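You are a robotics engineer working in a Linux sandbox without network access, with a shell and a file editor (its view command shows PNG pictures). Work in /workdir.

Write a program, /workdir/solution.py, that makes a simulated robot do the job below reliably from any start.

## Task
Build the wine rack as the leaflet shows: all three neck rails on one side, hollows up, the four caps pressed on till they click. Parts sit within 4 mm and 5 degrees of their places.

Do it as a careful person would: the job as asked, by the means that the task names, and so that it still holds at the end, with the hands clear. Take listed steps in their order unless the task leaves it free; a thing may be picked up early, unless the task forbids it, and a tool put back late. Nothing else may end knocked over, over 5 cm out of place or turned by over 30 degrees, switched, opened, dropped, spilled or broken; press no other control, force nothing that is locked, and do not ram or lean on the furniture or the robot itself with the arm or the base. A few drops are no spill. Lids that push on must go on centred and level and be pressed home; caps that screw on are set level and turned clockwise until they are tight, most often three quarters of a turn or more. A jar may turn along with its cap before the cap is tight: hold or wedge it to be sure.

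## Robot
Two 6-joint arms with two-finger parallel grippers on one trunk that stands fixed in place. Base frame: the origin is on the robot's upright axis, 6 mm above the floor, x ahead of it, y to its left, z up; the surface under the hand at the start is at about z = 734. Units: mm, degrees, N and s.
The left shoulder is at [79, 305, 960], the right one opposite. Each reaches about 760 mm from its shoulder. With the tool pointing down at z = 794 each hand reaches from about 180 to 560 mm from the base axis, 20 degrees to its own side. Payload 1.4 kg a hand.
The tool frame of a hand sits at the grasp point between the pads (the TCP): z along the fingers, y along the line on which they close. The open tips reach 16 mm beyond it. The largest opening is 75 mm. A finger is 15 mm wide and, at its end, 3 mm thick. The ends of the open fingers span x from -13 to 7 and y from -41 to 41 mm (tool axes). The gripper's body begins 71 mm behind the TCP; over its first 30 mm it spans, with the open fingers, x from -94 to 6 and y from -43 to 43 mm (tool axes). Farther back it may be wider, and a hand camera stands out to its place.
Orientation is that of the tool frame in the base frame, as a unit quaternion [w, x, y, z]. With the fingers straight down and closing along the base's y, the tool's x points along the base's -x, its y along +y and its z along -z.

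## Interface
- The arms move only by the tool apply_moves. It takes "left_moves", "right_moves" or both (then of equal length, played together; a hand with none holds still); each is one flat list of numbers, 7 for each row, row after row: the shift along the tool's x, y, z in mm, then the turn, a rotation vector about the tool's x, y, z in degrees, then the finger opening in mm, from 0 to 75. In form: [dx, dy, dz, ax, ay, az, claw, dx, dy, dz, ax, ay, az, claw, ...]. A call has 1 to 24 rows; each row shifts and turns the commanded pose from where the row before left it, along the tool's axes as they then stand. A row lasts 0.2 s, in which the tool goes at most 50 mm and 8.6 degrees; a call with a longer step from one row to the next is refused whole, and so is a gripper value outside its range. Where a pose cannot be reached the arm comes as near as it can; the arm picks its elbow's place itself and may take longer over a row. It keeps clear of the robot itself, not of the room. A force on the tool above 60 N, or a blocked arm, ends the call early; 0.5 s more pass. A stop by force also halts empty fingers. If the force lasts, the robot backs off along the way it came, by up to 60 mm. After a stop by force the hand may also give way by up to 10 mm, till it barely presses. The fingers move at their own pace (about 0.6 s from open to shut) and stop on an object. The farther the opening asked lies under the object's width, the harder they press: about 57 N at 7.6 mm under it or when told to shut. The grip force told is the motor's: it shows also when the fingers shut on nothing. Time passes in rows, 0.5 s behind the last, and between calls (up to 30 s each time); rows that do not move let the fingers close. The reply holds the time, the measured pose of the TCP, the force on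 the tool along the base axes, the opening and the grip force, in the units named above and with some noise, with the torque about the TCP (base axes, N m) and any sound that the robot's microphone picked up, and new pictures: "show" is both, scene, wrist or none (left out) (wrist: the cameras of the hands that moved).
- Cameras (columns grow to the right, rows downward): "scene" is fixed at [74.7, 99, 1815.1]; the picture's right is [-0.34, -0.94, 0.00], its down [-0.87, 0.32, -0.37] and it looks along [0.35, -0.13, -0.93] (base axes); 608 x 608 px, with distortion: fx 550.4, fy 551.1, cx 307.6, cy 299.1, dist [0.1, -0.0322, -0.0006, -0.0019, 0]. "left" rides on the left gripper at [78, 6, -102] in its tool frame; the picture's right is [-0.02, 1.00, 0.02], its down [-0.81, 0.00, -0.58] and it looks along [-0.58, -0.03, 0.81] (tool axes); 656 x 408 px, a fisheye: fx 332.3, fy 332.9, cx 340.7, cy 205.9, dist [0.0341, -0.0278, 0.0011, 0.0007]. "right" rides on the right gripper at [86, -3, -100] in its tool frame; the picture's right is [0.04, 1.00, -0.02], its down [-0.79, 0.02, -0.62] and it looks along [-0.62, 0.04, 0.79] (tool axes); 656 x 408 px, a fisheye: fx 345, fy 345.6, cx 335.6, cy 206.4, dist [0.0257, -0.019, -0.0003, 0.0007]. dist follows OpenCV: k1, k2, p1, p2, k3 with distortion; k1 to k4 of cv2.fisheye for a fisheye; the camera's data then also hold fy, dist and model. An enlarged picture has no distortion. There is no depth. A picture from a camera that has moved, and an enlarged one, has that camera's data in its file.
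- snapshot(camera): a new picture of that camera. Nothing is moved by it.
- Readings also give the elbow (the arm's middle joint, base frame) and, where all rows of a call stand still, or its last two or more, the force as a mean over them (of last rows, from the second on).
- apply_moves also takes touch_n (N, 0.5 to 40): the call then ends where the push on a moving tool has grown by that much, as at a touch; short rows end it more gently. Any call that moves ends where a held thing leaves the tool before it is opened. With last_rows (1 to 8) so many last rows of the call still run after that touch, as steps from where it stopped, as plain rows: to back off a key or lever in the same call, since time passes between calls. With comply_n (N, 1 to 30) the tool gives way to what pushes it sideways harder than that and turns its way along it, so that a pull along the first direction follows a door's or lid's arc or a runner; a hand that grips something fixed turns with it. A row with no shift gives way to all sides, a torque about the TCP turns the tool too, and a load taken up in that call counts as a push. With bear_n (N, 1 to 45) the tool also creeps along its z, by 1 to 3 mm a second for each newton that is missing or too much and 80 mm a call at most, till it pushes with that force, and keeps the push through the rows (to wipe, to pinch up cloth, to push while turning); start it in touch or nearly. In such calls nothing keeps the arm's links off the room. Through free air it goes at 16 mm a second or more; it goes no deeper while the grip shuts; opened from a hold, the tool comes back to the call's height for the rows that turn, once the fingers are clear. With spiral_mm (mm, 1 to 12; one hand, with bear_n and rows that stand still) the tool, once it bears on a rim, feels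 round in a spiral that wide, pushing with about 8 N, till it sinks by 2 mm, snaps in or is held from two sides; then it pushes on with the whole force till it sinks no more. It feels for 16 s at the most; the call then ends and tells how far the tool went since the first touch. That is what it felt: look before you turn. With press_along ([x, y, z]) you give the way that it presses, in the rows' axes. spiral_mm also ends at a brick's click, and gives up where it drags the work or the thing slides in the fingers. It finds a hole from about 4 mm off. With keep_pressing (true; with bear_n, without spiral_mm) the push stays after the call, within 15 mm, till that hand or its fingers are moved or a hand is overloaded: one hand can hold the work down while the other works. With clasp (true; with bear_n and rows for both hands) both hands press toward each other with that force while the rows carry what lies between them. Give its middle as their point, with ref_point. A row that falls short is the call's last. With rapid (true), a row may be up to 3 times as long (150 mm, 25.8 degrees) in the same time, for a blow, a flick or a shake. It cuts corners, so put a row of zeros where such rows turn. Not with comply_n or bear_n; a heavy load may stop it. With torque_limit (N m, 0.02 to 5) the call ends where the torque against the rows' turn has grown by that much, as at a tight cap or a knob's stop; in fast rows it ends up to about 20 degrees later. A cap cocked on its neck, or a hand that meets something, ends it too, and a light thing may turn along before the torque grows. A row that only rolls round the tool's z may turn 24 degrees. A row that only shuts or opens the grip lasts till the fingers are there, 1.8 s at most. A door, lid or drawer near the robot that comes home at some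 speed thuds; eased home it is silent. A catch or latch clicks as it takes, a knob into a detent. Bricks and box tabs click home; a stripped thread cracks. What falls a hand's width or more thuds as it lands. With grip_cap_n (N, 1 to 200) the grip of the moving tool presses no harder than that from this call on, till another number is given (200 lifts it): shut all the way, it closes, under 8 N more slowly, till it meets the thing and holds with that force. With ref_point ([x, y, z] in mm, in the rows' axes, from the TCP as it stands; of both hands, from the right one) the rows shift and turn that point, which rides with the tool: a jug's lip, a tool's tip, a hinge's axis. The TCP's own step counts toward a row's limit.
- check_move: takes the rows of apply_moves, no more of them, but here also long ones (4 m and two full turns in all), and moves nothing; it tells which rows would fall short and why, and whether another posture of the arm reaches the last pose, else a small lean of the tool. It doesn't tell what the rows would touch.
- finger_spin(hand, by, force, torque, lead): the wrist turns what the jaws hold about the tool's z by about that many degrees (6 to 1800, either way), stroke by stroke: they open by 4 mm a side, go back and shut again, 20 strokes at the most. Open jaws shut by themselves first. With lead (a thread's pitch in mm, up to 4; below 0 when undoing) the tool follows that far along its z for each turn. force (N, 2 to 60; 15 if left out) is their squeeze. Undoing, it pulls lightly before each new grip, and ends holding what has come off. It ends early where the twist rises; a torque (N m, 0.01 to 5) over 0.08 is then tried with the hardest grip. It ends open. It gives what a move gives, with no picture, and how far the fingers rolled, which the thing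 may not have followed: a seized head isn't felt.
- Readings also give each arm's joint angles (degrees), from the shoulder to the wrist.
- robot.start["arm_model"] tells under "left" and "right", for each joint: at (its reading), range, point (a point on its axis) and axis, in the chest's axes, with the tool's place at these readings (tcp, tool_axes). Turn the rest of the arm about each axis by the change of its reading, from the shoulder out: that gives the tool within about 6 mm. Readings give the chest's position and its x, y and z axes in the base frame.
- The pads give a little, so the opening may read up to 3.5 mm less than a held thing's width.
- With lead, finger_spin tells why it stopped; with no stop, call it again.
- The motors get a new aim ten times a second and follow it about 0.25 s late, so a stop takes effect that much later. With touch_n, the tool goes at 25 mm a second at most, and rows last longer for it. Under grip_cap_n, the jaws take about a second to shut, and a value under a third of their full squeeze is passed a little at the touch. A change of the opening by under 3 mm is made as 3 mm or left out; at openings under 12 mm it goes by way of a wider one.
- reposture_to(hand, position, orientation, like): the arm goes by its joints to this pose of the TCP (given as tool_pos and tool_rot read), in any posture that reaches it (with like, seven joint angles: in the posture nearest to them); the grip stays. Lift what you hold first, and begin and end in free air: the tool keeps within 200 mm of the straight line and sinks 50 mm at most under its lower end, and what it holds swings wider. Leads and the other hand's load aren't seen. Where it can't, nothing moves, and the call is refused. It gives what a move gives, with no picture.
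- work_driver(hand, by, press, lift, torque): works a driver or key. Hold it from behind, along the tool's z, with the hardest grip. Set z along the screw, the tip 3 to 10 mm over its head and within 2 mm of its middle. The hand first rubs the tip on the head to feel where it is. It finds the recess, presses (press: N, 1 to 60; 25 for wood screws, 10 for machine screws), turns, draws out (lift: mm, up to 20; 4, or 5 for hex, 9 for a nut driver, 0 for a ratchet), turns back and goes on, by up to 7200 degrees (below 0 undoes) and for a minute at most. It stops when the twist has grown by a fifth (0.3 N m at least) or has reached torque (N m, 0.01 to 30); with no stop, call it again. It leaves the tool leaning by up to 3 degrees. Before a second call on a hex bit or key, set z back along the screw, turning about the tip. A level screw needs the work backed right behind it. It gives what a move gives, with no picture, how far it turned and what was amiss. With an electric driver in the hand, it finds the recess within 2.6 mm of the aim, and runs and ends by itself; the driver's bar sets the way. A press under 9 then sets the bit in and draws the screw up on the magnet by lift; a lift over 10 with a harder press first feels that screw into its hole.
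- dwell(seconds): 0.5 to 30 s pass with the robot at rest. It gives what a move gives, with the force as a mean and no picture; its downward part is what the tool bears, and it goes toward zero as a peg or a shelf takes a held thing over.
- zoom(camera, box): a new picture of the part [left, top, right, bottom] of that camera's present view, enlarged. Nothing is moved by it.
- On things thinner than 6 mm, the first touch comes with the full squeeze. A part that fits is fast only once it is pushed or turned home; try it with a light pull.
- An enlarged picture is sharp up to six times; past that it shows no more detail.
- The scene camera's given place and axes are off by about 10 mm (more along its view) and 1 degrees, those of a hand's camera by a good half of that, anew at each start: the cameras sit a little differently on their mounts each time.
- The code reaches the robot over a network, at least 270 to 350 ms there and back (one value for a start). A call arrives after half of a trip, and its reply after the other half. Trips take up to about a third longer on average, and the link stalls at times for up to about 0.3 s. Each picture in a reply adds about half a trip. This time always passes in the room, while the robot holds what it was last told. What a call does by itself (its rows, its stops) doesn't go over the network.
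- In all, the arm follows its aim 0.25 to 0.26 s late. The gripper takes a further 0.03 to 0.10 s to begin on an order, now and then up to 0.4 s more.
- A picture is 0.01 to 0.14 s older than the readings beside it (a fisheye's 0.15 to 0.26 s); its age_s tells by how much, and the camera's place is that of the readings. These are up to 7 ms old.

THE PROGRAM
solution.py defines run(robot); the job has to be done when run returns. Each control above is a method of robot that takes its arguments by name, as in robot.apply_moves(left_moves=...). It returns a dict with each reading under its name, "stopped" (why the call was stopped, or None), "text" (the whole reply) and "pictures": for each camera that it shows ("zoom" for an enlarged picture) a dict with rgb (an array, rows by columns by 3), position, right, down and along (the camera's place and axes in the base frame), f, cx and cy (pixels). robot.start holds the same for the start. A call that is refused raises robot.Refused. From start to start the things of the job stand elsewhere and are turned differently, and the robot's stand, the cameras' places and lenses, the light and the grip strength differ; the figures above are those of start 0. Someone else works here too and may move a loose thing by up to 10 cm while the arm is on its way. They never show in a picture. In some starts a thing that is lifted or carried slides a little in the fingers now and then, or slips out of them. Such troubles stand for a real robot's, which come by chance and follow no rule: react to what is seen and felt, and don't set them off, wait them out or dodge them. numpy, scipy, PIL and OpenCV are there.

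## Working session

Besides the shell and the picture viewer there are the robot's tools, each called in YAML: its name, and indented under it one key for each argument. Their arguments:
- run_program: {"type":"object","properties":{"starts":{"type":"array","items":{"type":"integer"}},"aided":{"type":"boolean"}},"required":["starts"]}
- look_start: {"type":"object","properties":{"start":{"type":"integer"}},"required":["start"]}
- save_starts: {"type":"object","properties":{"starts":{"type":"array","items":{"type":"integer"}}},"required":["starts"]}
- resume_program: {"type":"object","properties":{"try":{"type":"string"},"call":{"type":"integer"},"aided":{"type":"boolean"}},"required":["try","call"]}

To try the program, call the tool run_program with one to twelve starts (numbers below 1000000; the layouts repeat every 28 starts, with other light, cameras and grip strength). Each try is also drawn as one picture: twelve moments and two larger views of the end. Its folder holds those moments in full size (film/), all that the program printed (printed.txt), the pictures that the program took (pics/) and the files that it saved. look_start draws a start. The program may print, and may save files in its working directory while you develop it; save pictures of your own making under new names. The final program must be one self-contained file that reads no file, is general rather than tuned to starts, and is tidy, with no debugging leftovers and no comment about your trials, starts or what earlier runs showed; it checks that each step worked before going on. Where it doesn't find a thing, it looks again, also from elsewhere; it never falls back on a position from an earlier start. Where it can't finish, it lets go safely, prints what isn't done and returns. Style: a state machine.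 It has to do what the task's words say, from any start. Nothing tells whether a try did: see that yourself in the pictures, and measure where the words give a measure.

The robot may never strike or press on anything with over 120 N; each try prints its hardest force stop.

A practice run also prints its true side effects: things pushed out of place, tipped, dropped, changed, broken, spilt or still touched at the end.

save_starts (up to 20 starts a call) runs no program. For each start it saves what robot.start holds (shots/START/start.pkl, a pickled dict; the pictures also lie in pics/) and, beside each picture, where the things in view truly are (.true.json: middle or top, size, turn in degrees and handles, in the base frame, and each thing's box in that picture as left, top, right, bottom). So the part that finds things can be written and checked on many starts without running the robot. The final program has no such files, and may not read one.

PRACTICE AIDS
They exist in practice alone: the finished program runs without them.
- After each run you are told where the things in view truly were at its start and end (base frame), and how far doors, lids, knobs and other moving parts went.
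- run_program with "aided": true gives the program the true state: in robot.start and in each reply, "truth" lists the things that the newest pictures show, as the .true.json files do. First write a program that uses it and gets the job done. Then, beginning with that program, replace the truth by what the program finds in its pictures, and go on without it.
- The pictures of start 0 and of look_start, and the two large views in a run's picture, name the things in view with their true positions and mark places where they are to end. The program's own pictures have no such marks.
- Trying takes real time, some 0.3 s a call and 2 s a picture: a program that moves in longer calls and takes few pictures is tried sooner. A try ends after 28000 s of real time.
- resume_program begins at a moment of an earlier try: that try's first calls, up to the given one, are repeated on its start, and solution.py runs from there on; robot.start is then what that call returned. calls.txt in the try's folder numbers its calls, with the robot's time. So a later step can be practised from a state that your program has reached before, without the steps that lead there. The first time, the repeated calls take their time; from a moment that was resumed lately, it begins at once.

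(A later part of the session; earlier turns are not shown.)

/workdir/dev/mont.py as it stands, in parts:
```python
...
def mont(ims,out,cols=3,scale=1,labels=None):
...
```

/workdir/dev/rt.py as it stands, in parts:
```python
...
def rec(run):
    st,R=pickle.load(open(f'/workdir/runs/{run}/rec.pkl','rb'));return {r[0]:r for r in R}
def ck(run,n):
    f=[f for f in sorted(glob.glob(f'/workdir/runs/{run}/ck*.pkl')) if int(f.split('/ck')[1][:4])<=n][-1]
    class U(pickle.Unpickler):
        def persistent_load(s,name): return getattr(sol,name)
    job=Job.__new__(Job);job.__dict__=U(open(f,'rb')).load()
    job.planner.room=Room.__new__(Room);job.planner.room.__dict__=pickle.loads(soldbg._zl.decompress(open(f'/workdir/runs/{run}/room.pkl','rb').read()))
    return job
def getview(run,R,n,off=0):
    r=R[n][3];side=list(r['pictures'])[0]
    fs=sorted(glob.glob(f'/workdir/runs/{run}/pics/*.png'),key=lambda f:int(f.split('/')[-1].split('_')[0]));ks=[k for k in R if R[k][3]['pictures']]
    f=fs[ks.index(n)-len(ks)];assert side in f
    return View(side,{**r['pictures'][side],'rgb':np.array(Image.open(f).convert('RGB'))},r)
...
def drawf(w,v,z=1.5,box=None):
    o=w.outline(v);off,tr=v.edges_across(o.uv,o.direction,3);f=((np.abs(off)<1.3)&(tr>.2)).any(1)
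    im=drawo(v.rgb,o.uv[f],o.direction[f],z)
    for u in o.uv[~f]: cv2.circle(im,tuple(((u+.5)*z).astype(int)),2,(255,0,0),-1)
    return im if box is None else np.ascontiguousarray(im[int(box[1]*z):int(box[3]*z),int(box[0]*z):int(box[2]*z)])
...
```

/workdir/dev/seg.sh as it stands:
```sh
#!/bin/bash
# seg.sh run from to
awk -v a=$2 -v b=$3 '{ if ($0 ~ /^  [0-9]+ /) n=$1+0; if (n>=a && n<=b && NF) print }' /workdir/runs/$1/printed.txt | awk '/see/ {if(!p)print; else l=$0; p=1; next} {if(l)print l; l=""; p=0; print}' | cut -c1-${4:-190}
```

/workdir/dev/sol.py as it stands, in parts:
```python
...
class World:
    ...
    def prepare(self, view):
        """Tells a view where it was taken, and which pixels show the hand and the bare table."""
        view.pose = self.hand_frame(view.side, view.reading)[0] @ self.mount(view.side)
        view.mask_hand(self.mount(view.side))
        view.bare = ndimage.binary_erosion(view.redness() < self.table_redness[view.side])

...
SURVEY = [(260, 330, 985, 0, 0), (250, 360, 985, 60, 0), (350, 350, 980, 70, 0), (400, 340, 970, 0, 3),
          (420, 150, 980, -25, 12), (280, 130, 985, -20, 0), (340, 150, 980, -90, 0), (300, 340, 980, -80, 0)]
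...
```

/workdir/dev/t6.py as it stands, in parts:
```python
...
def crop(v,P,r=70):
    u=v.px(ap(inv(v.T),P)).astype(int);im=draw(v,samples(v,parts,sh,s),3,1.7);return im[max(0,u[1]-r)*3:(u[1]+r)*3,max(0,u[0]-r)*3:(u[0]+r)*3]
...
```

```bash
cd /workdir; cat > dev/st.sh <<'E'
#!/bin/bash
# st.sh run [from] [to] [width]: state lines only
awk -v a=${2:-0} -v b=${3:-9999} '/^[A-Z]/ { if ($2 ~ /^#/) n=substr($2,2)+0; if (n>=a && n<=b) print }' /workdir/runs/$1/printed.txt | grep -vE "^(CHOOSE|RECOVER|GRASP|SURVEY|Trouble|WITHDRAW)" | sed 's/ done [0-9]* t[0-9]* / /' | cut -c1-${4:-170} | uniq
E
bash dev/st.sh 037_start210 0 260; bash dev/seg.sh 037_start210 150 196 170
```

```text
PLAN #38 
SLIDE_BASE #38 
REACH #65 left cap cost 1 tilt 15 lean 0 at [-4.0 1.5 19.5] from [571.0 133.7 742.1] to spot [287.9 -120.7 742.1]
CARRY #80 
SET_DOWN #83 
RELEASE #86 
REACH #90 left cap cost 2 tilt 35 lean 0 at [-5.2 4.4 19.0] from [647.2 108.5 742.2] to spot [490.4 444.4 742.2]
CARRY #102 
SET_DOWN #106 
RELEASE #109 
REACH #113 left cap cost 497 tilt -23 lean 40 at [-11.0 15.6 24.6] from [172.8 358.7 742.1] to spot [210.5 334.2 742.1]
SEARCH #120 
PLAN #127 
REACH #127 left neck rail cost 3 tilt 0 lean 0 at [-4.2 0.0 22.8] from [346.5 606.8 742.1] to seat [415.3 235.7 759.9]
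CARRY #137 
INSERT #140 
RELEASE #149 
REACH #154 left bottle rail cost 4 tilt -15 lean 0 at [-3.3 0.0 23.8] from [155.8 553.1 742.1] to seat [278.3 156.2 759.9]
CARRY #163 
INSERT #167 
TROUBLE the bottle rail does not go on ['insert']
CARRY #188 
TROUBLE something holds up the left hand ['carry', 'travel', 'follow', 'check_free']
CARRY #193 
TROUBLE stopped in row 20 (left hand): the force on the tool passed its limit at 79 N (the readings are from after the stop); the commanded pose is now the measured one [
CARRY #198 
TROUBLE stopped in row 18 (left hand): the force on the tool passed its limit at 60 N (the readings are from after the stop); the commanded pose is now the measured one [
CARRY #204 
TROUBLE something holds up the left hand ['carry', 'travel', 'follow', 'check_free']
CARRY #210 
SET_DOWN #214 
RELEASE #217 
FIND_RACK #224 
TROUBLE the rack is not to be seen ['find_rack']
FIND_RACK #241 
TROUBLE the rack is not to be seen ['find_rack']
FIND_RACK #256 
TROUBLE the rack is not to be seen ['find_rack']
  150 l2 gap21.2 F[-1.1 0.7 3.7] goal[-0.6 -0.6 -0.3 -0.1 0.2 -0.0] 
    see base(545,0.97)[0.3 0.1 -0.3 0.0 -0.0 -0.2] neck rail(475,0.96)[0.2 0.0 -0.2 0.0 -0.2 0.1] low: s0.9907
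  151 l3 gap21.2 F[3.0 -0.3 -0.9] goal[0.1 -0.7 0.3 0.1 -0.2 0.4] 
  152 l4 gap38.2 F[0.6 0.2 -1.2] goal[0.1 -0.6 0.4 0.1 -0.2 0.4] 
WITHDRAW #152 done 1 t563 
  153 l6 gap38.2 F[0.4 0.0 -2.2] 
  154 l2 gap38.2 F[0.5 -0.2 -1.4] 
    see base(1524,0.95)[-0.6 0.4 0.6 0.0 0.1 0.2] neck rail(753,0.94)[0.2 -1.0 -0.1 0.1 -0.2 0.3] low: s0.9907
CHOOSE #154 done 1 t566 
REACH #154 done 1 t568 left bottle rail cost 4 tilt -15 lean 0 at [-3.3 0.0 23.8] from [155.8 553.1 742.1] to seat [278.3 156.2 759.9]
  155 l18 gap38.2 F[1.1 0.2 -1.4] grip[95.9 -180.6 -28.1 -11.4 -5.0 86.6] 
  156 l18 gap38.2 F[-0.3 0.7 0.4] grip[0.1 1.2 -51.2 -0.1 -0.1 0.4] 
  157 l2 gap38.2 F[-0.1 0.8 0.7] grip[0.1 1.2 -51.2 -0.1 -0.1 0.4] 
    see base(0,0.80)[-0.8 0.9 0.3 0.2 0.1 -0.1] bottle rail(765,0.94)[-1.1 0.2 -0.2 0.1 0.1 -0.2] low: s0.9906
GRASP #157 done 1 t576 
  158 l4 gap38.2 F[-0.6 0.4 1.5] grip[1.4 1.2 -35.9 0.1 -0.1 -0.2] 
  159 l6 gap38.2 F[-0.6 0.0 1.8] grip[1.1 0.0 -4.5 0.1 0.3 -0.2] 
  160 l3 gap38.2 F[-0.5 -1.4 1.8] grip[-0.0 -0.2 -0.5 -0.1 0.2 -0.1] 
  161 l4 gap21.2 F[-0.6 -0.4 1.4] grip[-0.2 -0.0 -0.3 -0.1 0.2 -0.1] 
  162 l4 gap21.2 F[0.5 3.0 -2.9] goal[-405.5 92.3 -8.4 0.5 -0.2 151.7] 
  163 l2 gap21.2 F[0.1 2.5 -2.2] goal[-405.5 92.3 -8.4 0.5 -0.2 151.7] 
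    see base(0,0.80)[-0.2 0.4 0.2 0.0 0.0 -0.1] bottle rail(417,0.98)[-0.2 -0.1 0.3 -0.1 0.1 -0.2] low: s0.9906
CARRY #163 done 1 t585 
  164 l17 gap21.2 F[-4.6 -3.7 0.1] goal[-263.3 150.9 62.8 1.5 -1.5 109.2] 
  165 l16 gap21.2 F[-3.9 0.6 -2.1] goal[-65.3 89.9 86.9 0.5 -1.6 33.5] 
  166 l16 gap21.2 F[-0.2 1.0 1.4] goal[-0.2 -1.0 71.0 0.2 0.2 -0.1] 
  167 l2 gap21.2 F[0.7 0.5 1.0] goal[-0.3 -1.0 71.0 0.2 0.2 -0.1] 
    see base(888,0.94)[0.3 0.4 -0.1 0.1 -0.1 -0.2] bottle rail(460,0.66)[0.1 0.1 -4.4 0.2 -1.2 0.0] low: s0.9906
    see base(888,0.94)[0.3 0.4 -0.1 0.1 -0.1 -0.2] bottle rail(440,0.52)[2.9 0.0 -0.9 0.1 -7.9 0.1] low: s0.9906
INSERT #167 done 1 t603 
  168 l3 gap21.2 F[-2.9 2.6 -0.1] goal[-0.8 -0.2 63.4 0.1 0.1 0.1] 
  169 l3 gap21.2 F[-1.0 0.8 0.8] goal[-1.4 0.0 61.8 0.1 0.3 0.2] 
  170 l3 gap21.2 F[0.2 -0.1 1.1] goal[-1.8 -0.4 61.1 -0.2 0.5 -0.0] 
  171 l3 gap21.2 F[1.1 -1.0 -0.4] goal[-1.5 -0.4 61.2 -0.1 0.4 -0.0] 
  172 l3 gap21.2 F[-0.1 -0.2 1.2] goal[-1.4 -0.6 61.0 -0.1 0.4 -0.0] 
  173 l3 gap21.2 F[1.2 -1.3 -1.1] goal[-1.2 -0.1 60.2 -0.0 0.2 -0.1] 
  174 l2 gap21.2 F[0.8 -0.9 -0.8] goal[-1.2 -0.1 60.2 -0.0 0.2 -0.1] 
    see base(905,0.94)[-0.6 -1.4 0.2 -0.1 0.0 0.3] bottle rail(457,0.55)[0.8 -0.1 -0.9 -0.1 -1.5 -0.1] low: s0.9906
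    see base(906,0.94)[-0.6 -1.4 0.3 -0.2 0.1 0.3] bottle rail(442,0.58)[2.8 -0.1 3.7 -0.2 -6.5 0.1] low: s0.9906
  175 l3 gap21.2 F[-3.4 3.5 -0.7] goal[2.1 -1.0 58.9 -0.3 -0.8 0.1] 
  176 l3 gap21.2 F[-2.3 1.2 -0.8] goal[2.1 -0.2 58.3 -0.2 -0.4 0.3] 
  177 l3 gap21.2 F[1.9 -2.4 -0.9] goal[1.9 -0.2 58.0 -0.1 -0.5 0.2] 
  178 l3 gap21.2 F[-0.6 0.0 -1.2] goal[1.1 0.3 58.5 0.0 -0.7 0.1] 
  179 l3 gap21.2 F[-2.4 2.0 -0.2] goal[0.9 0.3 59.4 0.2 -0.4 0.1] 
  180 l6 gap21.2 F[-0.9 -0.2 4.5] goal[-6.6 0.0 54.3 0.1 1.6 -0.3] 
  181 l6 gap21.2 F[-1.2 1.3 9.5] goal[-8.7 -0.4 46.6 0.1 2.1 -0.5] 
  182 l6 gap21.2 F[1.3 -2.4 21.7] goal[-10.3 -0.5 42.4 -0.0 2.5 -0.5] 
  183 l5 gap21.2 F[-0.6 1.0 1.1] goal[-9.8 -0.9 45.1 -0.0 2.4 -0.6] 
TROUBLE the bottle rail does not go on ['insert']
Trouble: the bottle rail does not go on.
RECOVER #183 done 1 t640 
  184 l3 gap21.2 F[-1.1 1.3 -2.5] goal[-9.3 -1.1 45.5 -0.0 2.4 -0.7] 
  185 r3 gap28.1 F[0.5 -1.9 1.1] 
  186 l8 gap21.2 F[0.4 -0.1 -6.6] goal[-2.9 -4.7 64.4 -1.1 0.9 -0.7] 
  187 l4 gap21.2 F[0.8 -0.0 -5.8] goal[-2.3 -4.4 69.3 -1.0 0.7 -0.7] 
  188 l2 gap21.2 F[-0.9 1.2 -4.5] goal[-2.3 -4.3 69.3 -1.0 0.7 -0.7] 
    see base(896,0.45)[0.3 0.8 0.2 -0.1 -0.0 -0.5] bottle rail(440,0.80)[0.1 -0.1 -0.3 -0.1 -1.0 -0.0] low: b0(896,0.45) n4(806,0.44) s0.9906
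    see base(916,0.41)[1.3 -6.5 0.9 -0.2 0.0 -2.0] bottle rail(440,0.80)[0.1 -0.1 -0.3 -0.1 -1.0 -0.0] low: b0(916,0.41) n4(796,0.31) s0.9906
CARRY #188 done 1 t652 
  189 l17 gap21.2 F[-4.2 1.1 -2.8] goal[21.9 -77.6 104.6 -0.2 -1.0 -11.3] 
  190 l17 gap23.2 F[5.0 -12.9 44.8] goal[-34.6 11.9 66.2 4.8 9.3 -2.0] 
TROUBLE something holds up the left hand ['carry', 'travel', 'follow', 'check_free']
Trouble: something holds up the left hand.
RECOVER #190 done 1 t669 
  191 l15 gap21.9 F[4.1 -1.7 3.4] goal[-35.3 19.9 80.7 6.7 8.7 -2.2] 
  192 r3 gap28.1 F[-0.3 -2.5 1.5] 
  193 l2 gap21.9 F[0.6 -2.3 3.1] goal[-35.4 20.0 80.8 6.7 8.7 -2.2] 
    see base(676,0.03)[0.8 0.1 0.1 0.0 -0.0 0.2] bottle rail(474,0.56)[0.6 -0.1 -1.8 0.2 -0.6 0.1] low: b0(676,0.03) b1(512,0.11) b3(657,0.18) n4(339,0.05) n5(96,0.25) n6
    see base(644,0.03)[-4.7 3.5 -1.3 -0.0 -0.2 2.3] bottle rail(433,0.82)[4.5 1.1 8.1 0.6 -11.3 0.7] low: b0(644,0.03) b1(511,0.11) b3(656,0.16) n4(339,0.03) n5(96,0.29) 
CARRY #193 done 1 t684 
  194 l24 gap21.2 F[-5.4 -1.4 -3.3] goal[62.5 -0.1 113.7 -11.5 -20.6 -36.1] 
  195 l23 gap21.2 F[0.9 2.0 8.1] goal[8.6 -29.8 64.8 -4.6 2.0 0.4] stops so far: 1, the hardest at 79 N stopped in row 20 (left hand): the force on the tool passed its li
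TROUBLE stopped in row 20 (left hand): the force on the tool passed its limit at 79 N (the readings are from after the stop); the commanded pose is now the measured one [
Trouble: stopped in row 20 (left hand): the force on the tool passed its limit at 79 N (the readings are from after the stop); the commanded pose is now the measured one.
RECOVER #195 done 1 t710 
  196 l3 gap21.2 F[-0.6 2.1 6.9] goal[8.6 -29.9 65.1 -4.7 2.0 0.4] stops so far: 1, the hardest at 79 N 
```

View /workdir/runs/037_start210/film.png

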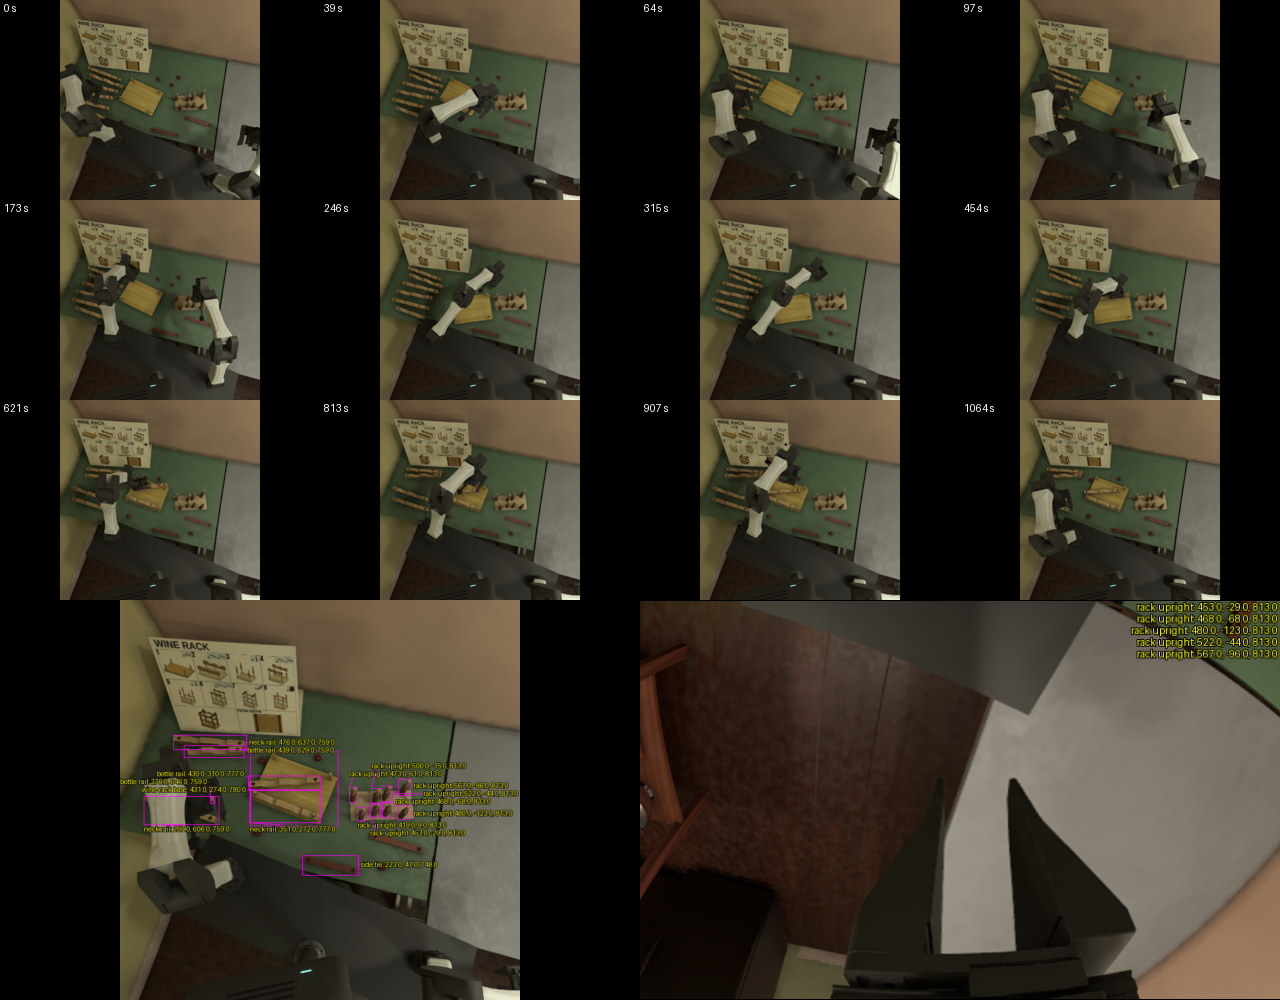

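```bash
cd /workdir; sed -n '/^class Part/,/^class World/p' src/40_world.py | head -40; grep -n "IN_FINGERS\|ON_TABLE" src/40_world.py; sed -n '/def outline/,$p' src/40_world.py
```

```text
class Part:
    kind: str
    states: slice
    holder: object = 'table'    # 'table', the side of a hand, or the base
    anchor: np.ndarray = None   # the pose in the holder's frame, which the states correct
    troubles: int = 0
    detours: int = 0


@dataclass
class Outline:
    """The edge pieces that a picture should show, one row for each."""
    owner: np.ndarray       # index of the part; the fingers come last
    uv: np.ndarray
    direction: np.ndarray
    length: np.ndarray      # pixels
    zoom: np.ndarray        # pixels for each mm
    bounding: np.ndarray
    jacobian: np.ndarray    # of uv by the states

    @property
    def normal(self):
        return self.direction[:, ::-1] * (-1, 1)

    @property
    def across(self):
        """How far each state moves each piece across itself."""
        return np.einsum('ni,nij->nj', self.normal, self.jacobian)


class World:
19:ON_TABLE = np.array([1, 1, 0, 0, 0, .5])    # how a thing can shift on the table
20:IN_FINGERS = np.array([.5, .02, 2, .05, .8, .05])   # and how between the pads, mostly downward
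301:                spread, frame = (IN_FINGERS, flat(self.hand(part.holder))) if part.holder in SIDES else (ON_TABLE, None)
    def outline(self, view):
        """Puts the view at its estimated pose and lists the edges that it should show.

        While no part is known these are the fingers' edges, which tell where the camera sits.
        """
        hand, by_hand = self.hand_frame(view.side, view.reading)
        view.pose = hand @ self.mount(view.side)
        eye, by_camera = view.pose[:3, 3], by_hand.copy()
        by_camera[:, self.arm[view.side]['mount']] = adjoint(view.pose)
        bodies = [(SHAPES[part.kind].edges, self.scale, *self.part_frame(part)) for part in self.parts]
        if not bodies:
            bodies.append((finger_edges(view.gap), 1, hand, by_hand))
        rows = []
        for index, (edges, scale, T, _) in enumerate(bodies):
            shown, bounding = visible_pieces(edges, carry(inv(T), eye) / scale, view.focal[0])
            arm, piece = np.moveaxis(edges[shown, :2] @ T[:3, :3].T, 1, 0)
            rows.append(np.c_[np.full(len(arm), index), bounding[shown], T[:3, 3] + scale * arm, scale * piece,
                              arm * (index < len(self.parts))])
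        rows = np.concatenate(rows)
        pale = np.array([part.kind != 'cap' for part in self.parts] + [False])[rows[:, 0].astype(int)]
        rows[pale, 4] = np.maximum(rows[pale, 4], self.table + 1)     # their feet are lost in their shadows
        keep = view.lookup(view.open, view.project(rows[:, 2:5]))
        keep[keep] = ~self.hidden(eye, rows[keep, 2:5])
        rows = rows[keep | (rows[:, 0] == len(self.parts))]
        owner, points = rows[:, 0].astype(int), rows[:, 2:5]
        uv = view.project(points)
        by_point = np.stack([view.project(points + .01 * axis) - uv for axis in (X, Y, Z)], -1) * 100
        piece = (by_point @ rows[:, 5:8, None])[..., 0]
        by_screw = np.concatenate([by_point, np.cross(points[:, None], by_point)], -1)
        jacobian = np.zeros((len(uv), 2, len(self.x)))
        for index, body in enumerate(bodies):
            jacobian[owner == index] = by_screw[owner == index] @ (body[3] - by_camera)
        jacobian[..., SCALE] += (by_point @ rows[:, 8:11, None])[..., 0]
        return Outline(owner, uv, unit(piece), norm(piece), view.focal[0] / norm(points - eye), rows[:, 1] > 0, jacobian)

    def rough_fit(self, view, outline):
        """Searches the likely states for those that lay the outline on edges of the picture."""
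        values, vectors = np.linalg.eigh(self.cov)
        root = vectors * np.sqrt(np.maximum(values, 0))
        weight = outline.length * (.3 + outline.bounding)
        weight /= np.sqrt(np.bincount(outline.owner, weight))[outline.owner]
        weight /= weight.sum()
        shares, sizes, modes = np.linalg.svd(outline.across @ root * np.sqrt(weight)[:, None], full_matrices=False)
        telling = shares ** 2 @ (sizes ** 2 / (sizes ** 2 + .3))
        pieces = self.random.choice(len(weight), 300, p=(weight + telling / telling.sum()) / 2)
        root = root @ modes[:12].T
        motions, best = np.concatenate(outline.jacobian[pieces] @ root), np.zeros_like(root[:1])
        for width in (1.3, .7, .4, .25, .15, .08):
            tries = np.r_[best, self.random.normal(self.random.choice(best, 800), width)]
            uv = outline.uv[pieces] + (tries @ motions.T).reshape(len(tries), -1, 2)
            score = view.edge_support(uv, outline.direction[pieces], True).mean(1) - .002 * (tries ** 2).sum(1)
            best = tries[np.argsort(-score)[:20]]
        self.x = self.x + root @ best[0]

    def prepare(self, view):
        """Tells a view where it was taken, and which pixels show the hand and the bare table."""
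        view.pose = self.hand_frame(view.side, view.reading)[0] @ self.mount(view.side)
        view.mask_hand(self.mount(view.side))
        view.bare = ndimage.binary_erosion(view.redness() < self.table_redness[view.side])

    def observe(self, view, doubt=0):
        """Fits the states to a picture, with so many times more drift than usual. Gives its agreement."""
        self.moved(view.side, view.reading)
        drift = self.arm[view.side]['drift']
        self.cov[drift, drift] += np.diag(np.square(ARM_UNKNOWNS['drift'])) * doubt ** 2
        prior, information, blur = self.x.copy(), np.zeros_like(self.cov), None
        for final in (2, .8, .6, .6):
            outline = self.outline(view)
            if len(outline.uv) < 4:
                break
            if blur is None:
                spread = np.sqrt(((outline.jacobian[::3] @ self.cov) * outline.jacobian[::3]).sum((1, 2)))
                blur = np.clip(np.percentile(spread, 98) * .7, 1, view.focal[0] / 100)
                if blur > view.focal[0] / 140:
                    self.rough_fit(view, outline)
                    outline = self.outline(view)
            information = self.settle(view, outline, prior, blur, min(blur, final))
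            blur = min(blur, final)
        self.cov = np.linalg.solve(np.eye(len(prior)) + self.cov @ information, self.cov)
        self.cov = (self.cov + self.cov.T) / 2
        return self.agreement(view)

    def track(self, view, parts):
        """Observes a view, letting these parts have shifted ever farther till they fit. Gives their shares."""
        self.moved(view.side, view.reading)
        prior, fits, unsure = (self.x, self.cov), [], parts
        enough = [.55 if part.kind == 'cap' else .75 for part in parts]     # gloss blurs a cap's rim
        for doubt, times in enumerate((.7, 4, 12, 12)):
            self.x, self.cov = (values.copy() for values in prior)
            for part in parts:
                spread, frame = (IN_FINGERS, flat(self.hand(part.holder))) if part.holder in SIDES else (ON_TABLE, None)
                if not isinstance(part.holder, Part):
                    self.loosen(part, spread * (times if part in unsure else .7), frame)
            agreement = self.observe(view, min(doubt, 2))
            shares = np.array([agreement[part][1] for part in parts])
            fits.append((shares.sum() - .1 * doubt ** .5, self.x, self.cov, shares))
            if all(shares > enough):
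                break
            if not doubt:
                unsure = list(itertools.compress(parts, shares <= enough))
        _, self.x, self.cov, shares = max(fits, key=lambda fit: fit[0])
        return shares

    def settle(self, view, outline, prior, first_blur, last_blur):
        """Draws the outline onto the edges near it, ever more choosily. Gives the information gained."""
        offset, trust = view.edges_across(outline.uv, outline.direction, round(2.5 * first_blur + 1))
        J = outline.across
        used = np.flatnonzero(J.any(0))
        J, start, link = J[:, used], self.x[used], self.cov[:, used]
        worth = np.minimum(outline.length, 12) * (.5 + .5 * outline.bounding) / 5
        worth /= np.sqrt(1 + np.bincount(outline.owner, worth) / 100)[outline.owner]
        for blur in np.geomspace(first_blur, last_blur, 6):
            near = trust * np.exp(-.5 * ((offset - (J @ (self.x[used] - start))[:, None]) / blur) ** 2)
            total = near.sum(1) + 1e-9
            weight = worth * total / (total + .25) * min(1, 1.5 / blur) ** 2
            H = J.T @ (J * weight[:, None])
            pull = J.T @ (weight * (near * offset).sum(1) / total) + H @ (start - prior[used])
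            self.x = prior + link @ np.linalg.solve(np.eye(len(used)) + H @ link[used], pull)
        information = np.zeros_like(self.cov)
        information[np.ix_(used, used)] = H
        return information

    def agreement(self, view):
        """For each part, with all that it carries: the pixels of outline that should show, and the share that does.

        The share is that along the part's worst axis, as the sides of a bar say nothing about its ends.
        """
        outline = self.outline(view)
        if not len(outline.uv):
            return {part: (0, 0) for part in self.parts}
        offset, trust = view.edges_across(outline.uv, outline.direction, 3)
        found = ((np.abs(offset).T < np.maximum(1.3, .5 * outline.zoom)) & (trust.T > .1 + .1 * outline.bounding)).any(0)
        weight, agreement = outline.length * (.5 + .5 * outline.bounding), {}
        for part in self.parts:
            motions = unit(np.swapaxes(outline.jacobian[..., part.states][..., :3], 1, 2))
            facing = weight[:, None] * (motions * outline.normal[:, None]).sum(2) ** 2
            agreement[part] = facing.sum(0).max(), ((found @ facing + 8) / (facing.sum(0) + 10)).min()
        return agreement
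```

```bash
cd /workdir/dev; cat > t67.py <<'E'
from rt import *
import sys
run=sys.argv[1];R=rec(run);ims=[];ns=[int(a) for a in sys.argv[2:]]
for n in ns:
    w=ck(run,n).world;v=getview(run,R,n);w.readings[v.side]=v.reading;w.prepare(v);ims.append(drawf(w,v,640/v.size[0]))
mont(ims,'/workdir/v/a.png',2,1,ns)
E
python t67.py 037_start210 163 167 174 188
```

```text
(no output)
```

View /workdir/v/a.png

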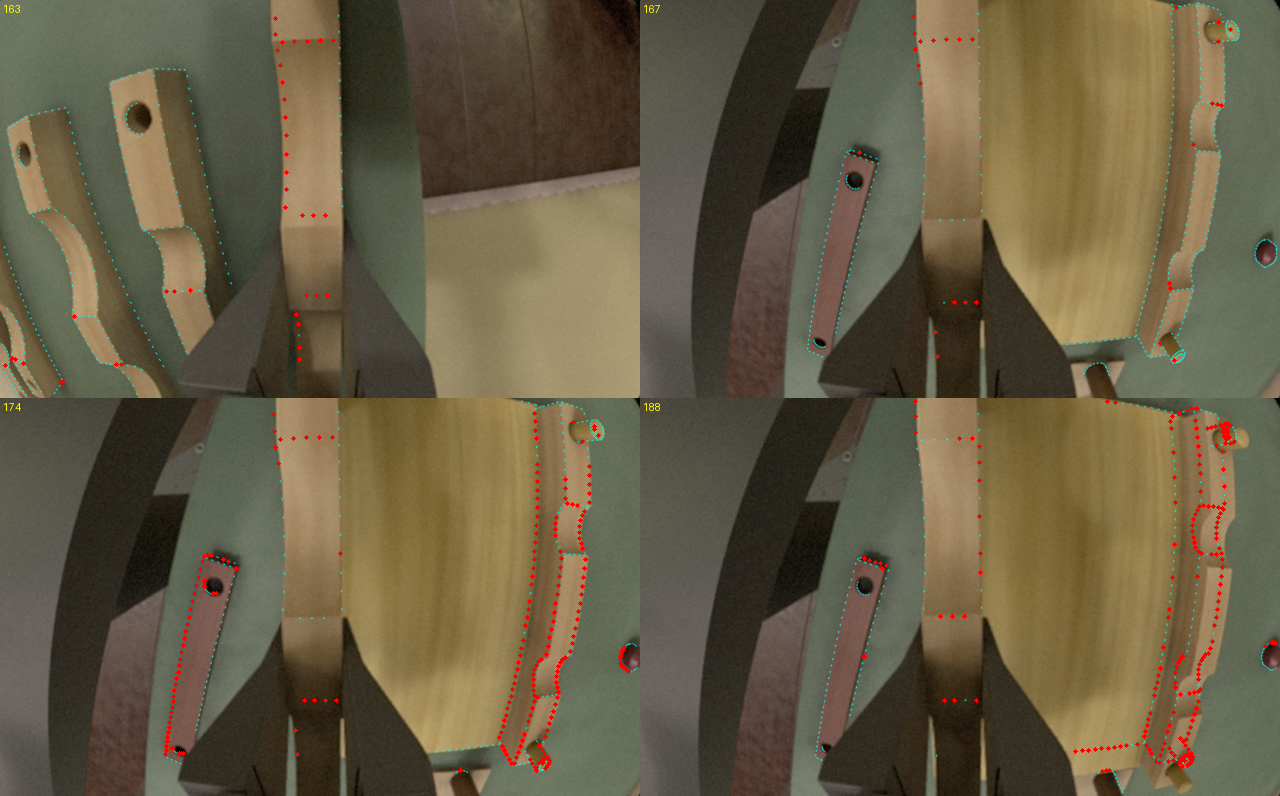

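```bash
cd /workdir; bash dev/seg.sh 037_start214 276 288 150 | grep -v "^Trouble"; bash dev/seg.sh 037_start214 294 304 150| grep -v "^Trouble"; bash dev/seg.sh 037_start221 186 196 150| grep -v "^Trouble"; grep -l "left the tool" runs/0[23]*/printed.txt
```

```text
  276 l13 gap38.4 F[2.2 1.9 0.9] grip[-0.3 62.8 -145.5 0.3 2.5 19.1] 
  277 l13 gap38.4 F[-2.4 -0.7 1.1] grip[-0.4 1.2 -51.4 0.1 -0.1 -0.3] 
  278 l2 gap38.4 F[-2.1 -0.4 0.6] grip[-0.4 1.2 -51.4 0.1 -0.1 -0.3] 
    see base(0,0.80)[0.3 0.9 -0.7 -0.0 -0.1 -0.2] neck rail(597,0.91)[0.1 0.0 -0.3 0.0 -0.1 -0.2] low: s0.9965
GRASP #278 done 6 t837 
  279 l4 gap38.4 F[-0.3 0.1 2.2] grip[0.1 0.1 -37.6 0.1 0.0 -0.2] 
  280 l6 gap38.4 F[-0.2 -0.7 1.8] grip[1.0 -0.6 -5.6 0.1 0.0 -0.2] 
  281 l3 gap38.4 F[-0.1 -0.7 1.7] grip[0.3 0.0 0.5 -0.3 0.3 0.3] 
  282 l4 gap21.3 F[-0.2 -0.4 1.5] grip[0.4 -0.1 0.9 -0.3 0.3 0.4] 
  283 l4 gap21.3 F[0.9 0.2 -3.1] goal[-317.3 -2.6 -113.5 0.1 0.4 161.9] 
  284 l2 gap21.3 F[0.8 0.0 -2.8] goal[-317.3 -2.6 -113.5 0.1 0.4 161.9] 
    see base(0,0.80)[0.8 -0.3 0.5 -0.0 0.0 0.1] neck rail(350,0.99)[1.3 -0.0 -0.0 -0.0 -0.3 0.3] low: s0.9966
CARRY #284 done 6 t846 
  285 l24 gap0.0 F[-3.0 -1.5 0.8] goal[-285.7 27.7 -73.0 1.1 -1.5 146.3] stopped in row 6 (left hand): the held thing left the tool; the commanded pos
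TROUBLE stopped in row 6 (left hand): the held thing left the tool; the commanded pose is now the measured one ['carry', 'travel', 'follow', 'send']
RECOVER #285 done 6 t849 
  286 l3 gap0.0 F[-2.2 -0.8 0.0] goal[-286.4 27.7 -72.9 1.1 -1.5 146.4] 
  287 r3 gap27.7 F[-0.3 -2.2 1.2] 
  288 l4 gap38.0 F[-1.0 -0.0 -0.3] goal[-286.1 27.1 -73.2 1.1 -1.5 146.4] 
CHOOSE #288 done 6 t852 
SEARCH #288 done 6 t852 
  294 l4 gap38.0 F[-1.8 -1.5 -0.4] grip[9.1 26.3 -121.3 -1.1 1.8 -13.5] 
  295 l11 gap38.0 F[-3.2 -0.8 0.8] grip[2.6 0.2 -51.2 0.1 0.0 -0.1] 
  296 l2 gap38.0 F[-2.7 -0.4 0.5] grip[2.2 0.5 -51.1 0.1 0.0 -0.2] 
    see base(0,0.80)[-0.2 0.7 -0.7 -0.1 -0.1 -0.2] neck rail(593,0.94)[-1.2 -0.5 -0.2 -0.0 -0.1 -0.1] low: s0.9966
GRASP #296 done 6 t882 
  297 l4 gap38.0 F[-0.8 -0.6 1.9] grip[-1.2 0.1 -35.2 -0.0 0.2 -0.1] 
  298 l6 gap38.0 F[-0.7 -1.2 1.7] grip[0.2 -1.0 -5.9 0.0 0.1 -0.3] 
  299 l3 gap38.0 F[-1.1 -0.8 1.9] grip[-0.0 -0.4 0.6 -0.2 -0.1 0.2] 
  300 l4 gap21.3 F[-0.8 -1.0 -0.0] grip[-0.8 0.0 1.1 0.0 -0.2 0.4] 
  301 l4 gap21.3 F[0.4 -0.1 -3.0] goal[-296.9 20.5 -112.2 -0.2 0.3 150.6] 
  302 l2 gap21.3 F[0.3 -0.1 -2.7] goal[-296.8 20.5 -112.2 -0.2 0.3 150.6] 
    see base(0,0.80)[1.0 -0.2 0.5 0.1 0.0 0.1] neck rail(357,0.93)[1.6 -0.1 -0.2 -0.1 -0.2 0.4] low: s0.9966
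CARRY #302 done 6 t890 
  303 l23 gap0.0 F[0.3 0.7 0.7] goal[-266.9 61.9 -60.5 3.5 -5.3 129.2] stopped in row 7 (left hand): the held thing left the tool; the commanded pose 
TROUBLE stopped in row 7 (left hand): the held thing left the tool; the commanded pose is now the measured one ['carry', 'travel', 'follow', 'send']
RECOVER #303 done 6 t892 
  304 l3 gap0.0 F[-0.4 -0.1 -0.3] goal[-267.8 61.9 -60.5 3.5 -5.3 129.3] 
  186 l15 gap38.4 F[-3.3 -0.8 -1.1] grip[86.7 -79.6 -45.2 13.0 -5.6 61.0] 
  187 l15 gap38.4 F[3.8 1.4 -1.2] grip[0.3 -0.2 -49.1 -0.1 0.0 0.2] 
  188 l2 gap38.4 F[2.7 0.9 -0.6] grip[0.3 -0.1 -49.2 -0.1 0.0 0.2] 
    see base(0,0.80)[-0.5 0.7 -0.2 -0.0 0.1 0.0] bottle rail(719,0.98)[0.9 0.4 -0.2 0.1 -0.0 0.0] low: s1.0372
GRASP #188 done 1 t663 
  189 l4 gap38.4 F[0.2 -0.2 1.9] grip[0.3 0.2 -37.9 0.2 0.0 0.0] 
  190 l6 gap38.4 F[-1.2 -0.9 1.8] grip[-0.3 -1.0 -4.4 0.1 -0.0 0.0] 
  191 l3 gap38.4 F[-0.2 -0.1 2.0] grip[0.0 0.1 -0.3 0.1 -0.1 -0.0] 
  192 l4 gap22.4 F[0.1 0.1 1.0] grip[0.1 0.0 -0.1 -0.0 0.0 -0.5] 
  193 l4 gap22.4 F[0.8 -0.4 -3.6] goal[-30.4 242.6 -9.3 0.0 0.0 97.6] 
  194 l2 gap22.4 F[0.3 0.1 -3.0] goal[-30.4 242.6 -9.3 0.0 0.0 97.6] 
    see base(0,0.80)[0.5 0.7 0.3 -0.0 0.1 0.2] bottle rail(445,0.98)[0.4 0.0 -0.3 0.0 -0.2 -0.3] low: s1.0372
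CARRY #194 done 1 t672 
  195 l16 gap0.0 F[0.3 0.4 -1.1] goal[-6.1 188.2 18.8 0.2 -0.1 66.9] stopped in row 7 (left hand): the held thing left the tool; the commanded pose is
TROUBLE stopped in row 7 (left hand): the held thing left the tool; the commanded pose is now the measured one ['carry', 'travel', 'follow', 'send']
RECOVER #195 done 1 t674 
  196 l3 gap0.0 F[0.7 0.2 -0.5] goal[-6.3 189.1 18.9 0.2 -0.1 67.0] 
runs/024_start115/printed.txt
runs/025_start144/printed.txt
runs/028_start184/printed.txt
runs/033_start201/printed.txt
runs/037_start214/printed.txt
runs/037_start221/printed.txt
```

```bash
cd /workdir; bash dev/st.sh 037_start215 0 105; bash dev/st.sh 037_start216 440 760 150 | grep -vE "^(CARRY|INSERT|RELEASE|SET_DOWN)" | uniq -c | head -50
```

```text
PLAN #38 
REACH #38 left neck rail cost 31 tilt -8 lean -32 at [3.6 -3.0 25.3] from [188.9 266.0 743.9] to spot [559.2 108.2 743.9]
CARRY #51 
SET_DOWN #55 
RELEASE #58 
REACH #62 right side tie cost 1 tilt 5 lean 0 at [-2.5 0.0 19.0] from [385.6 -265.8 743.9] to spot [380.4 -206.3 743.9]
CARRY #75 
SET_DOWN #77 
RELEASE #80 
REACH #84 left cap cost 4 tilt 40 lean 0 at [-7.3 0.0 18.6] from [655.2 50.0 744.2] to spot [280.1 -219.5 744.2]
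SEARCH #91 
TROUBLE no part can be brought to its place ['choose']
      1 REACH #442 left neck rail cost 4 tilt -15 lean 0 at [-3.3 0.0 22.6] from [252.8 441.2 733.7] to seat [509.4 170.1 943.6]
      2 TROUBLE something holds up the left hand ['carry', 'travel', 'follow', 'check_free']
      1 TROUBLE something holds up the left hand ['insert', 'steer', 'check_free']
      1 REACH #479 left bottle rail cost 2 tilt 15 lean 0 at [-4.8 0.0 20.4] from [452.3 438.0 733.3] to seat [364.0 136.9 943.2]
      1 REACH #505 left neck rail cost 5 tilt -10 lean 0 at [-3.6 0.0 22.3] from [335.2 528.9 733.2] to spot [369.2 417.8 733.2]
      1 REACH #523 left neck rail cost 5 tilt 25 lean 0 at [-5.1 0.0 19.5] from [369.1 417.8 733.2] to spot [370.8 479.4 733.2]
      1 REACH #541 left neck rail cost 4 tilt 5 lean 0 at [-4.4 0.0 21.2] from [371.2 479.3 733.2] to spot [405.1 411.0 733.2]
      1 REACH #558 left neck rail cost 4 tilt 20 lean 0 at [-5.0 0.0 20.0] from [406.5 412.5 733.2] to spot [375.2 487.1 733.2]
      1 REACH #575 left neck rail cost 5 tilt 40 lean 0 at [-5.1 0.0 18.6] from [376.4 489.4 733.2] to spot [411.8 392.1 733.2]
      1 REACH #593 left neck rail cost 4 tilt -5 lean 0 at [-3.9 0.0 21.9] from [410.2 393.5 733.0] to spot [406.5 450.4 733.0]
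      1 REACH #611 left neck rail cost 4 tilt 0 lean 0 at [-4.2 0.0 21.6] from [408.0 453.3 733.1] to spot [369.4 550.6 733.1]
      1 REACH #628 left neck rail cost 4 tilt 20 lean 0 at [-5.0 0.0 20.0] from [371.3 554.0 733.1] to spot [415.3 355.7 733.1]
      1 REACH #646 left neck rail cost 4 tilt 0 lean 0 at [-4.2 0.0 21.6] from [414.8 358.0 733.1] to spot [356.9 482.6 733.1]
      1 REACH #664 left neck rail cost 4 tilt 5 lean 0 at [-4.4 0.0 21.2] from [357.1 487.8 733.1] to spot [417.6 410.3 733.1]
      1 REACH #682 left neck rail cost 5 tilt 40 lean 0 at [-5.1 0.0 18.6] from [419.0 413.4 733.1] to spot [402.2 487.0 733.1]
      1 REACH #701 left neck rail cost 4 tilt 10 lean 0 at [-4.6 0.0 20.8] from [402.8 488.1 733.1] to spot [381.1 401.3 733.1]
      1 REACH #719 left neck rail cost 4 tilt 15 lean 0 at [-4.8 0.0 20.4] from [381.4 404.7 733.1] to spot [368.1 473.7 733.1]
      1 REACH #738 left neck rail cost 5 tilt -10 lean 0 at [-3.6 0.0 22.3] from [368.9 478.2 733.1] to spot [418.3 430.7 733.1]
      1 FINISH #757 
      1 REPORT #759 
      1 Not fitted: 1 x neck rail, 2 x side tie, 4 x cap
      1 END t2021 cpu190
```

```bash
cd /workdir; bash dev/seg.sh 037_start216 452 470 170 | grep -v "^Trouble"; bash dev/seg.sh 037_start215 52 61 170;  bash dev/seg.sh 037_start215 84 97 190; cd dev; python t67.py 037_start216 459 465; cp ../v/a.png ../v/b.png; python t67.py 037_start215 62 90; python - <<'E'
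from PIL import Image
a,b=Image.open('/workdir/v/b.png'),Image.open('/workdir/v/a.png')
ims=[a,b]+[Image.open(f'/workdir/runs/037_start{n}/film.png').crop((0,600,1280,1000)) for n in (215,)]
o=Image.new('RGB',(1280,1200))
for i,m in enumerate(ims): o.paste(m,(0,400*i))
o.paste(Image.open(f'/workdir/runs/037_start216/film.png').crop((0,600,640,1000)),(640,800))
o.save('/workdir/v/a.png')
E
```

```text
  452 l4 gap19.7 F[1.0 1.8 -3.3] goal[322.3 188.1 -200.7 -0.1 -0.2 -10.8] 
  453 l2 gap19.7 F[1.2 1.8 -2.6] goal[322.3 188.1 -200.7 -0.1 -0.2 -10.8] 
    see base(0,0.80)[-0.5 0.3 -0.2 0.0 -0.0 -0.1] neck rail(346,0.93)[-0.7 0.0 -0.2 -0.0 -0.2 -0.3] low: s0.9289
CARRY #453 done 12 t1378 
  454 l18 gap19.7 F[-3.7 -2.8 -0.1] goal[347.3 5.4 -54.3 -5.6 -13.8 9.8] 
  455 l17 gap19.7 F[-6.9 -2.3 -6.2] goal[239.4 -69.2 87.4 -13.7 -12.4 21.6] 
  456 l17 gap19.7 F[-7.0 0.1 -5.7] goal[-5.4 -10.9 69.7 -3.2 0.4 0.2] 
TROUBLE something holds up the left hand ['carry', 'travel', 'follow', 'check_free']
RECOVER #456 done 12 t1391 
  457 l6 gap19.7 F[2.5 -0.2 -0.4] goal[-7.6 -15.2 72.2 -4.2 0.4 0.6] 
  458 r3 gap27.2 F[-0.6 -0.1 0.7] 
  459 l2 gap19.7 F[3.9 -0.5 0.5] goal[-7.6 -15.2 72.1 -4.2 0.4 0.6] 
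    see base(1827,0.97)[1.0 1.3 -0.2 0.1 -0.0 0.2] neck rail(346,0.93)[0.0 0.0 0.0 0.0 0.0 0.0] low: s0.9289
CARRY #459 done 12 t1396 
  460 l6 gap19.7 F[0.9 -0.8 -2.3] goal[-4.4 -10.7 68.8 -2.7 0.4 0.2] 
TROUBLE something holds up the left hand ['carry', 'travel', 'follow', 'check_free']
RECOVER #460 done 12 t1398 
  461 l5 gap19.7 F[3.8 -0.4 0.5] goal[-6.2 -14.3 71.5 -3.6 0.5 0.6] 
  462 r3 gap27.2 F[-0.0 -2.0 1.5] 
  463 l2 gap19.7 F[4.1 -0.4 0.6] goal[-6.2 -14.3 71.5 -3.6 0.5 0.6] 
    see base(1735,0.97)[0.0 0.3 0.1 0.1 0.0 0.0] neck rail(346,0.98)[0.0 -0.0 -0.0 -0.1 -0.1 0.0] low: s0.9290
CARRY #463 done 12 t1403 
  464 l6 gap19.7 F[4.2 -0.9 0.4] goal[-4.9 -10.4 68.0 -2.7 0.3 0.3] 
  465 l2 gap19.7 F[3.5 -0.7 -0.5] goal[-4.9 -10.4 68.0 -2.7 0.3 0.3] 
    see base(1623,0.95)[1.8 2.0 0.2 0.1 -0.0 0.0] neck rail(346,0.93)[0.0 -0.0 0.1 -0.0 -0.1 0.0] low: s0.9290
INSERT #465 done 12 t1407 
  466 l4 gap19.7 F[4.0 -0.9 -0.7] goal[-0.5 -2.0 62.1 -0.4 0.3 0.2] 
TROUBLE something holds up the left hand ['insert', 'steer', 'check_free']
RECOVER #466 done 12 t1408 
  467 l6 gap19.7 F[-5.0 0.7 -3.9] goal[-4.0 -6.6 65.7 -1.5 0.7 0.4] 
  468 r3 gap27.2 F[-0.2 -1.9 1.9] 
  469 l2 gap19.7 F[-4.6 0.5 -3.7] goal[-3.7 -6.6 65.8 -1.5 0.7 0.4] 
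    see base(1593,0.96)[-2.0 -1.4 -0.3 -0.0 0.0 -0.1] neck rail(345,0.94)[-0.0 0.0 -0.2 0.0 0.0 0.0] low: s0.9290
CARRY #469 done 12 t1414 
  470 l24 gap19.7 F[-1.8 -2.2 -2.1] goal[87.1 -0.7 238.2 2.6 -19.7 83.7] 
  52 l22 gap22.1 F[-0.3 0.7 -2.0] goal[-82.4 -224.8 139.8 8.8 3.3 -112.5] 
  53 l22 gap22.1 F[-7.8 2.1 -4.1] goal[0.3 -27.7 209.0 26.9 7.3 -29.0] 
  54 l22 gap22.1 F[-8.4 1.6 -0.6] goal[-2.0 0.3 10.2 0.1 0.9 -0.1] 
  55 l2 gap22.1 F[-6.3 1.4 -0.5] goal[-2.0 0.3 10.2 0.1 0.9 -0.1] 
    see base(457,0.92)[0.9 -0.0 1.0 0.0 0.0 0.2] neck rail(293,0.98)[-0.1 0.1 -0.4 0.1 0.6 0.0] low: s1.0223
SET_DOWN #55 done 0 t376 
  56 l5 gap22.1 F[-2.0 -0.1 -1.6] goal[0.1 0.1 6.1 -0.1 -0.1 0.3] 
  57 l4 gap22.1 F[5.2 -1.0 -0.9] goal[0.5 -0.4 3.0 -0.0 -0.3 -0.2] 
  58 l4 gap22.1 F[-10.3 2.2 0.4] goal[1.2 0.2 -0.3 -0.1 -0.2 -0.3] 
RELEASE #58 done 0 t381 
  59 l3 gap22.1 F[-5.7 1.3 -0.7] goal[1.1 0.6 -0.0 0.0 -0.1 -0.3] 
  60 l4 gap38.2 F[-7.4 1.5 0.7] goal[1.6 2.0 0.5 0.1 -0.2 -0.3] 
WITHDRAW #60 done 0 t384 
  61 l6 gap38.2 F[7.1 -1.6 -1.4] grip[-0.7 -18.2 -24.8 -33.1 0.5 -6.8] 
  84 r2 gap38.5 F[0.2 -0.3 -2.2] grip[0.4 -0.8 -21.0 0.2 0.2 -0.1] 
    see base(0,0.80)[0.1 -0.2 0.0 -0.0 0.0 -0.0] side tie(606,0.97)[-0.9 0.6 0.2 0.0 -0.0 -0.0] low: s1.0224
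CHOOSE #84 done 0 t431 
REACH #84 done 0 t443 left cap cost 4 tilt 40 lean 0 at [-7.3 0.0 18.6] from [655.2 50.0 744.2] to spot [280.1 -219.5 744.2]
  85 r22 gap38.5 F[1.9 -1.5 -0.6] 
  86 r21 gap38.5 F[0.5 -0.6 -1.1] 
  87 l4 gap42.1 F[0.2 -0.2 0.2] grip[217.1 331.9 -490.1 -13.6 38.1 -36.9] 
  88 l20 gap42.1 F[-5.9 0.2 -1.3] grip[77.9 284.0 -324.0 -5.1 28.3 -10.1] 
  89 l20 gap42.1 F[-6.6 1.3 -0.3] grip[27.4 84.3 -170.8 6.0 17.2 9.7] 
  90 l19 gap42.1 F[-7.0 4.2 1.2] grip[-1.1 -0.6 -49.9 0.1 0.3 0.0] 
  91 l2 gap42.1 F[-4.7 2.9 0.7] grip[-1.1 -0.6 -49.9 0.1 0.3 0.0] 
    see base(0,0.80)[0.2 2.0 -1.4 0.1 -0.1 -0.2] cap(92,0.18)[-2.4 -2.0 -2.0 0.1 0.1 -0.2] low: n3(660,0.34) c17(92,0.18) s1.0229
    see base(0,0.80)[3.2 0.3 1.8 0.1 -0.9 -1.1] cap(90,0.31)[1.8 9.6 -2.0 0.9 0.3 -1.9] low: n3(668,0.26) c17(90,0.31) s1.0228
CHOOSE #91 done 0 t464 
SEARCH #91 done 0 t464 
  92 l17 gap42.1 F[-2.3 0.4 -1.2] 
  93 l4 gap75.0 F[1.9 -1.0 -0.2] 
  94 l2 gap75.0 F[5.0 -1.8 0.0] 
    see base(0,0.80)[-0.4 0.4 0.2 0.0 0.0 -0.1] low: n3(223,0.15) s1.0226
  95 l13 gap75.0 F[6.5 -1.8 0.7] 
  96 l13 gap75.0 F[1.1 -0.7 -1.0] 
  97 l2 gap75.0 F[-0.7 -0.3 -0.6] 
    see base(0,0.80)[0.4 -0.8 0.7 0.1 -0.0 0.1] low: n3(320,0.14) s1.0226
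CHOOSE #97 done 0 t480 
TROUBLE no part can be brought to its place ['choose']
Trouble: no part can be brought to its place.
RECOVER #97 done 0 t480 Traceback (most recent call last):
  File "/workdir/dev/t67.py", line 5, in <module>
    w=ck(run,n).world;v=getview(run,R,n);w.readings[v.side]=v.reading;w.prepare(v);ims.append(drawf(w,v,640/v.size[0]))
                        ~~~~~~~^^^^^^^^^
  File "/workdir/dev/rt.py", line 16, in getview
    r=R[n][3];side=list(r['pictures'])[0]
                   ~~~~~~~~~~~~~~~~~~~^^^
IndexError: list index out of range
```

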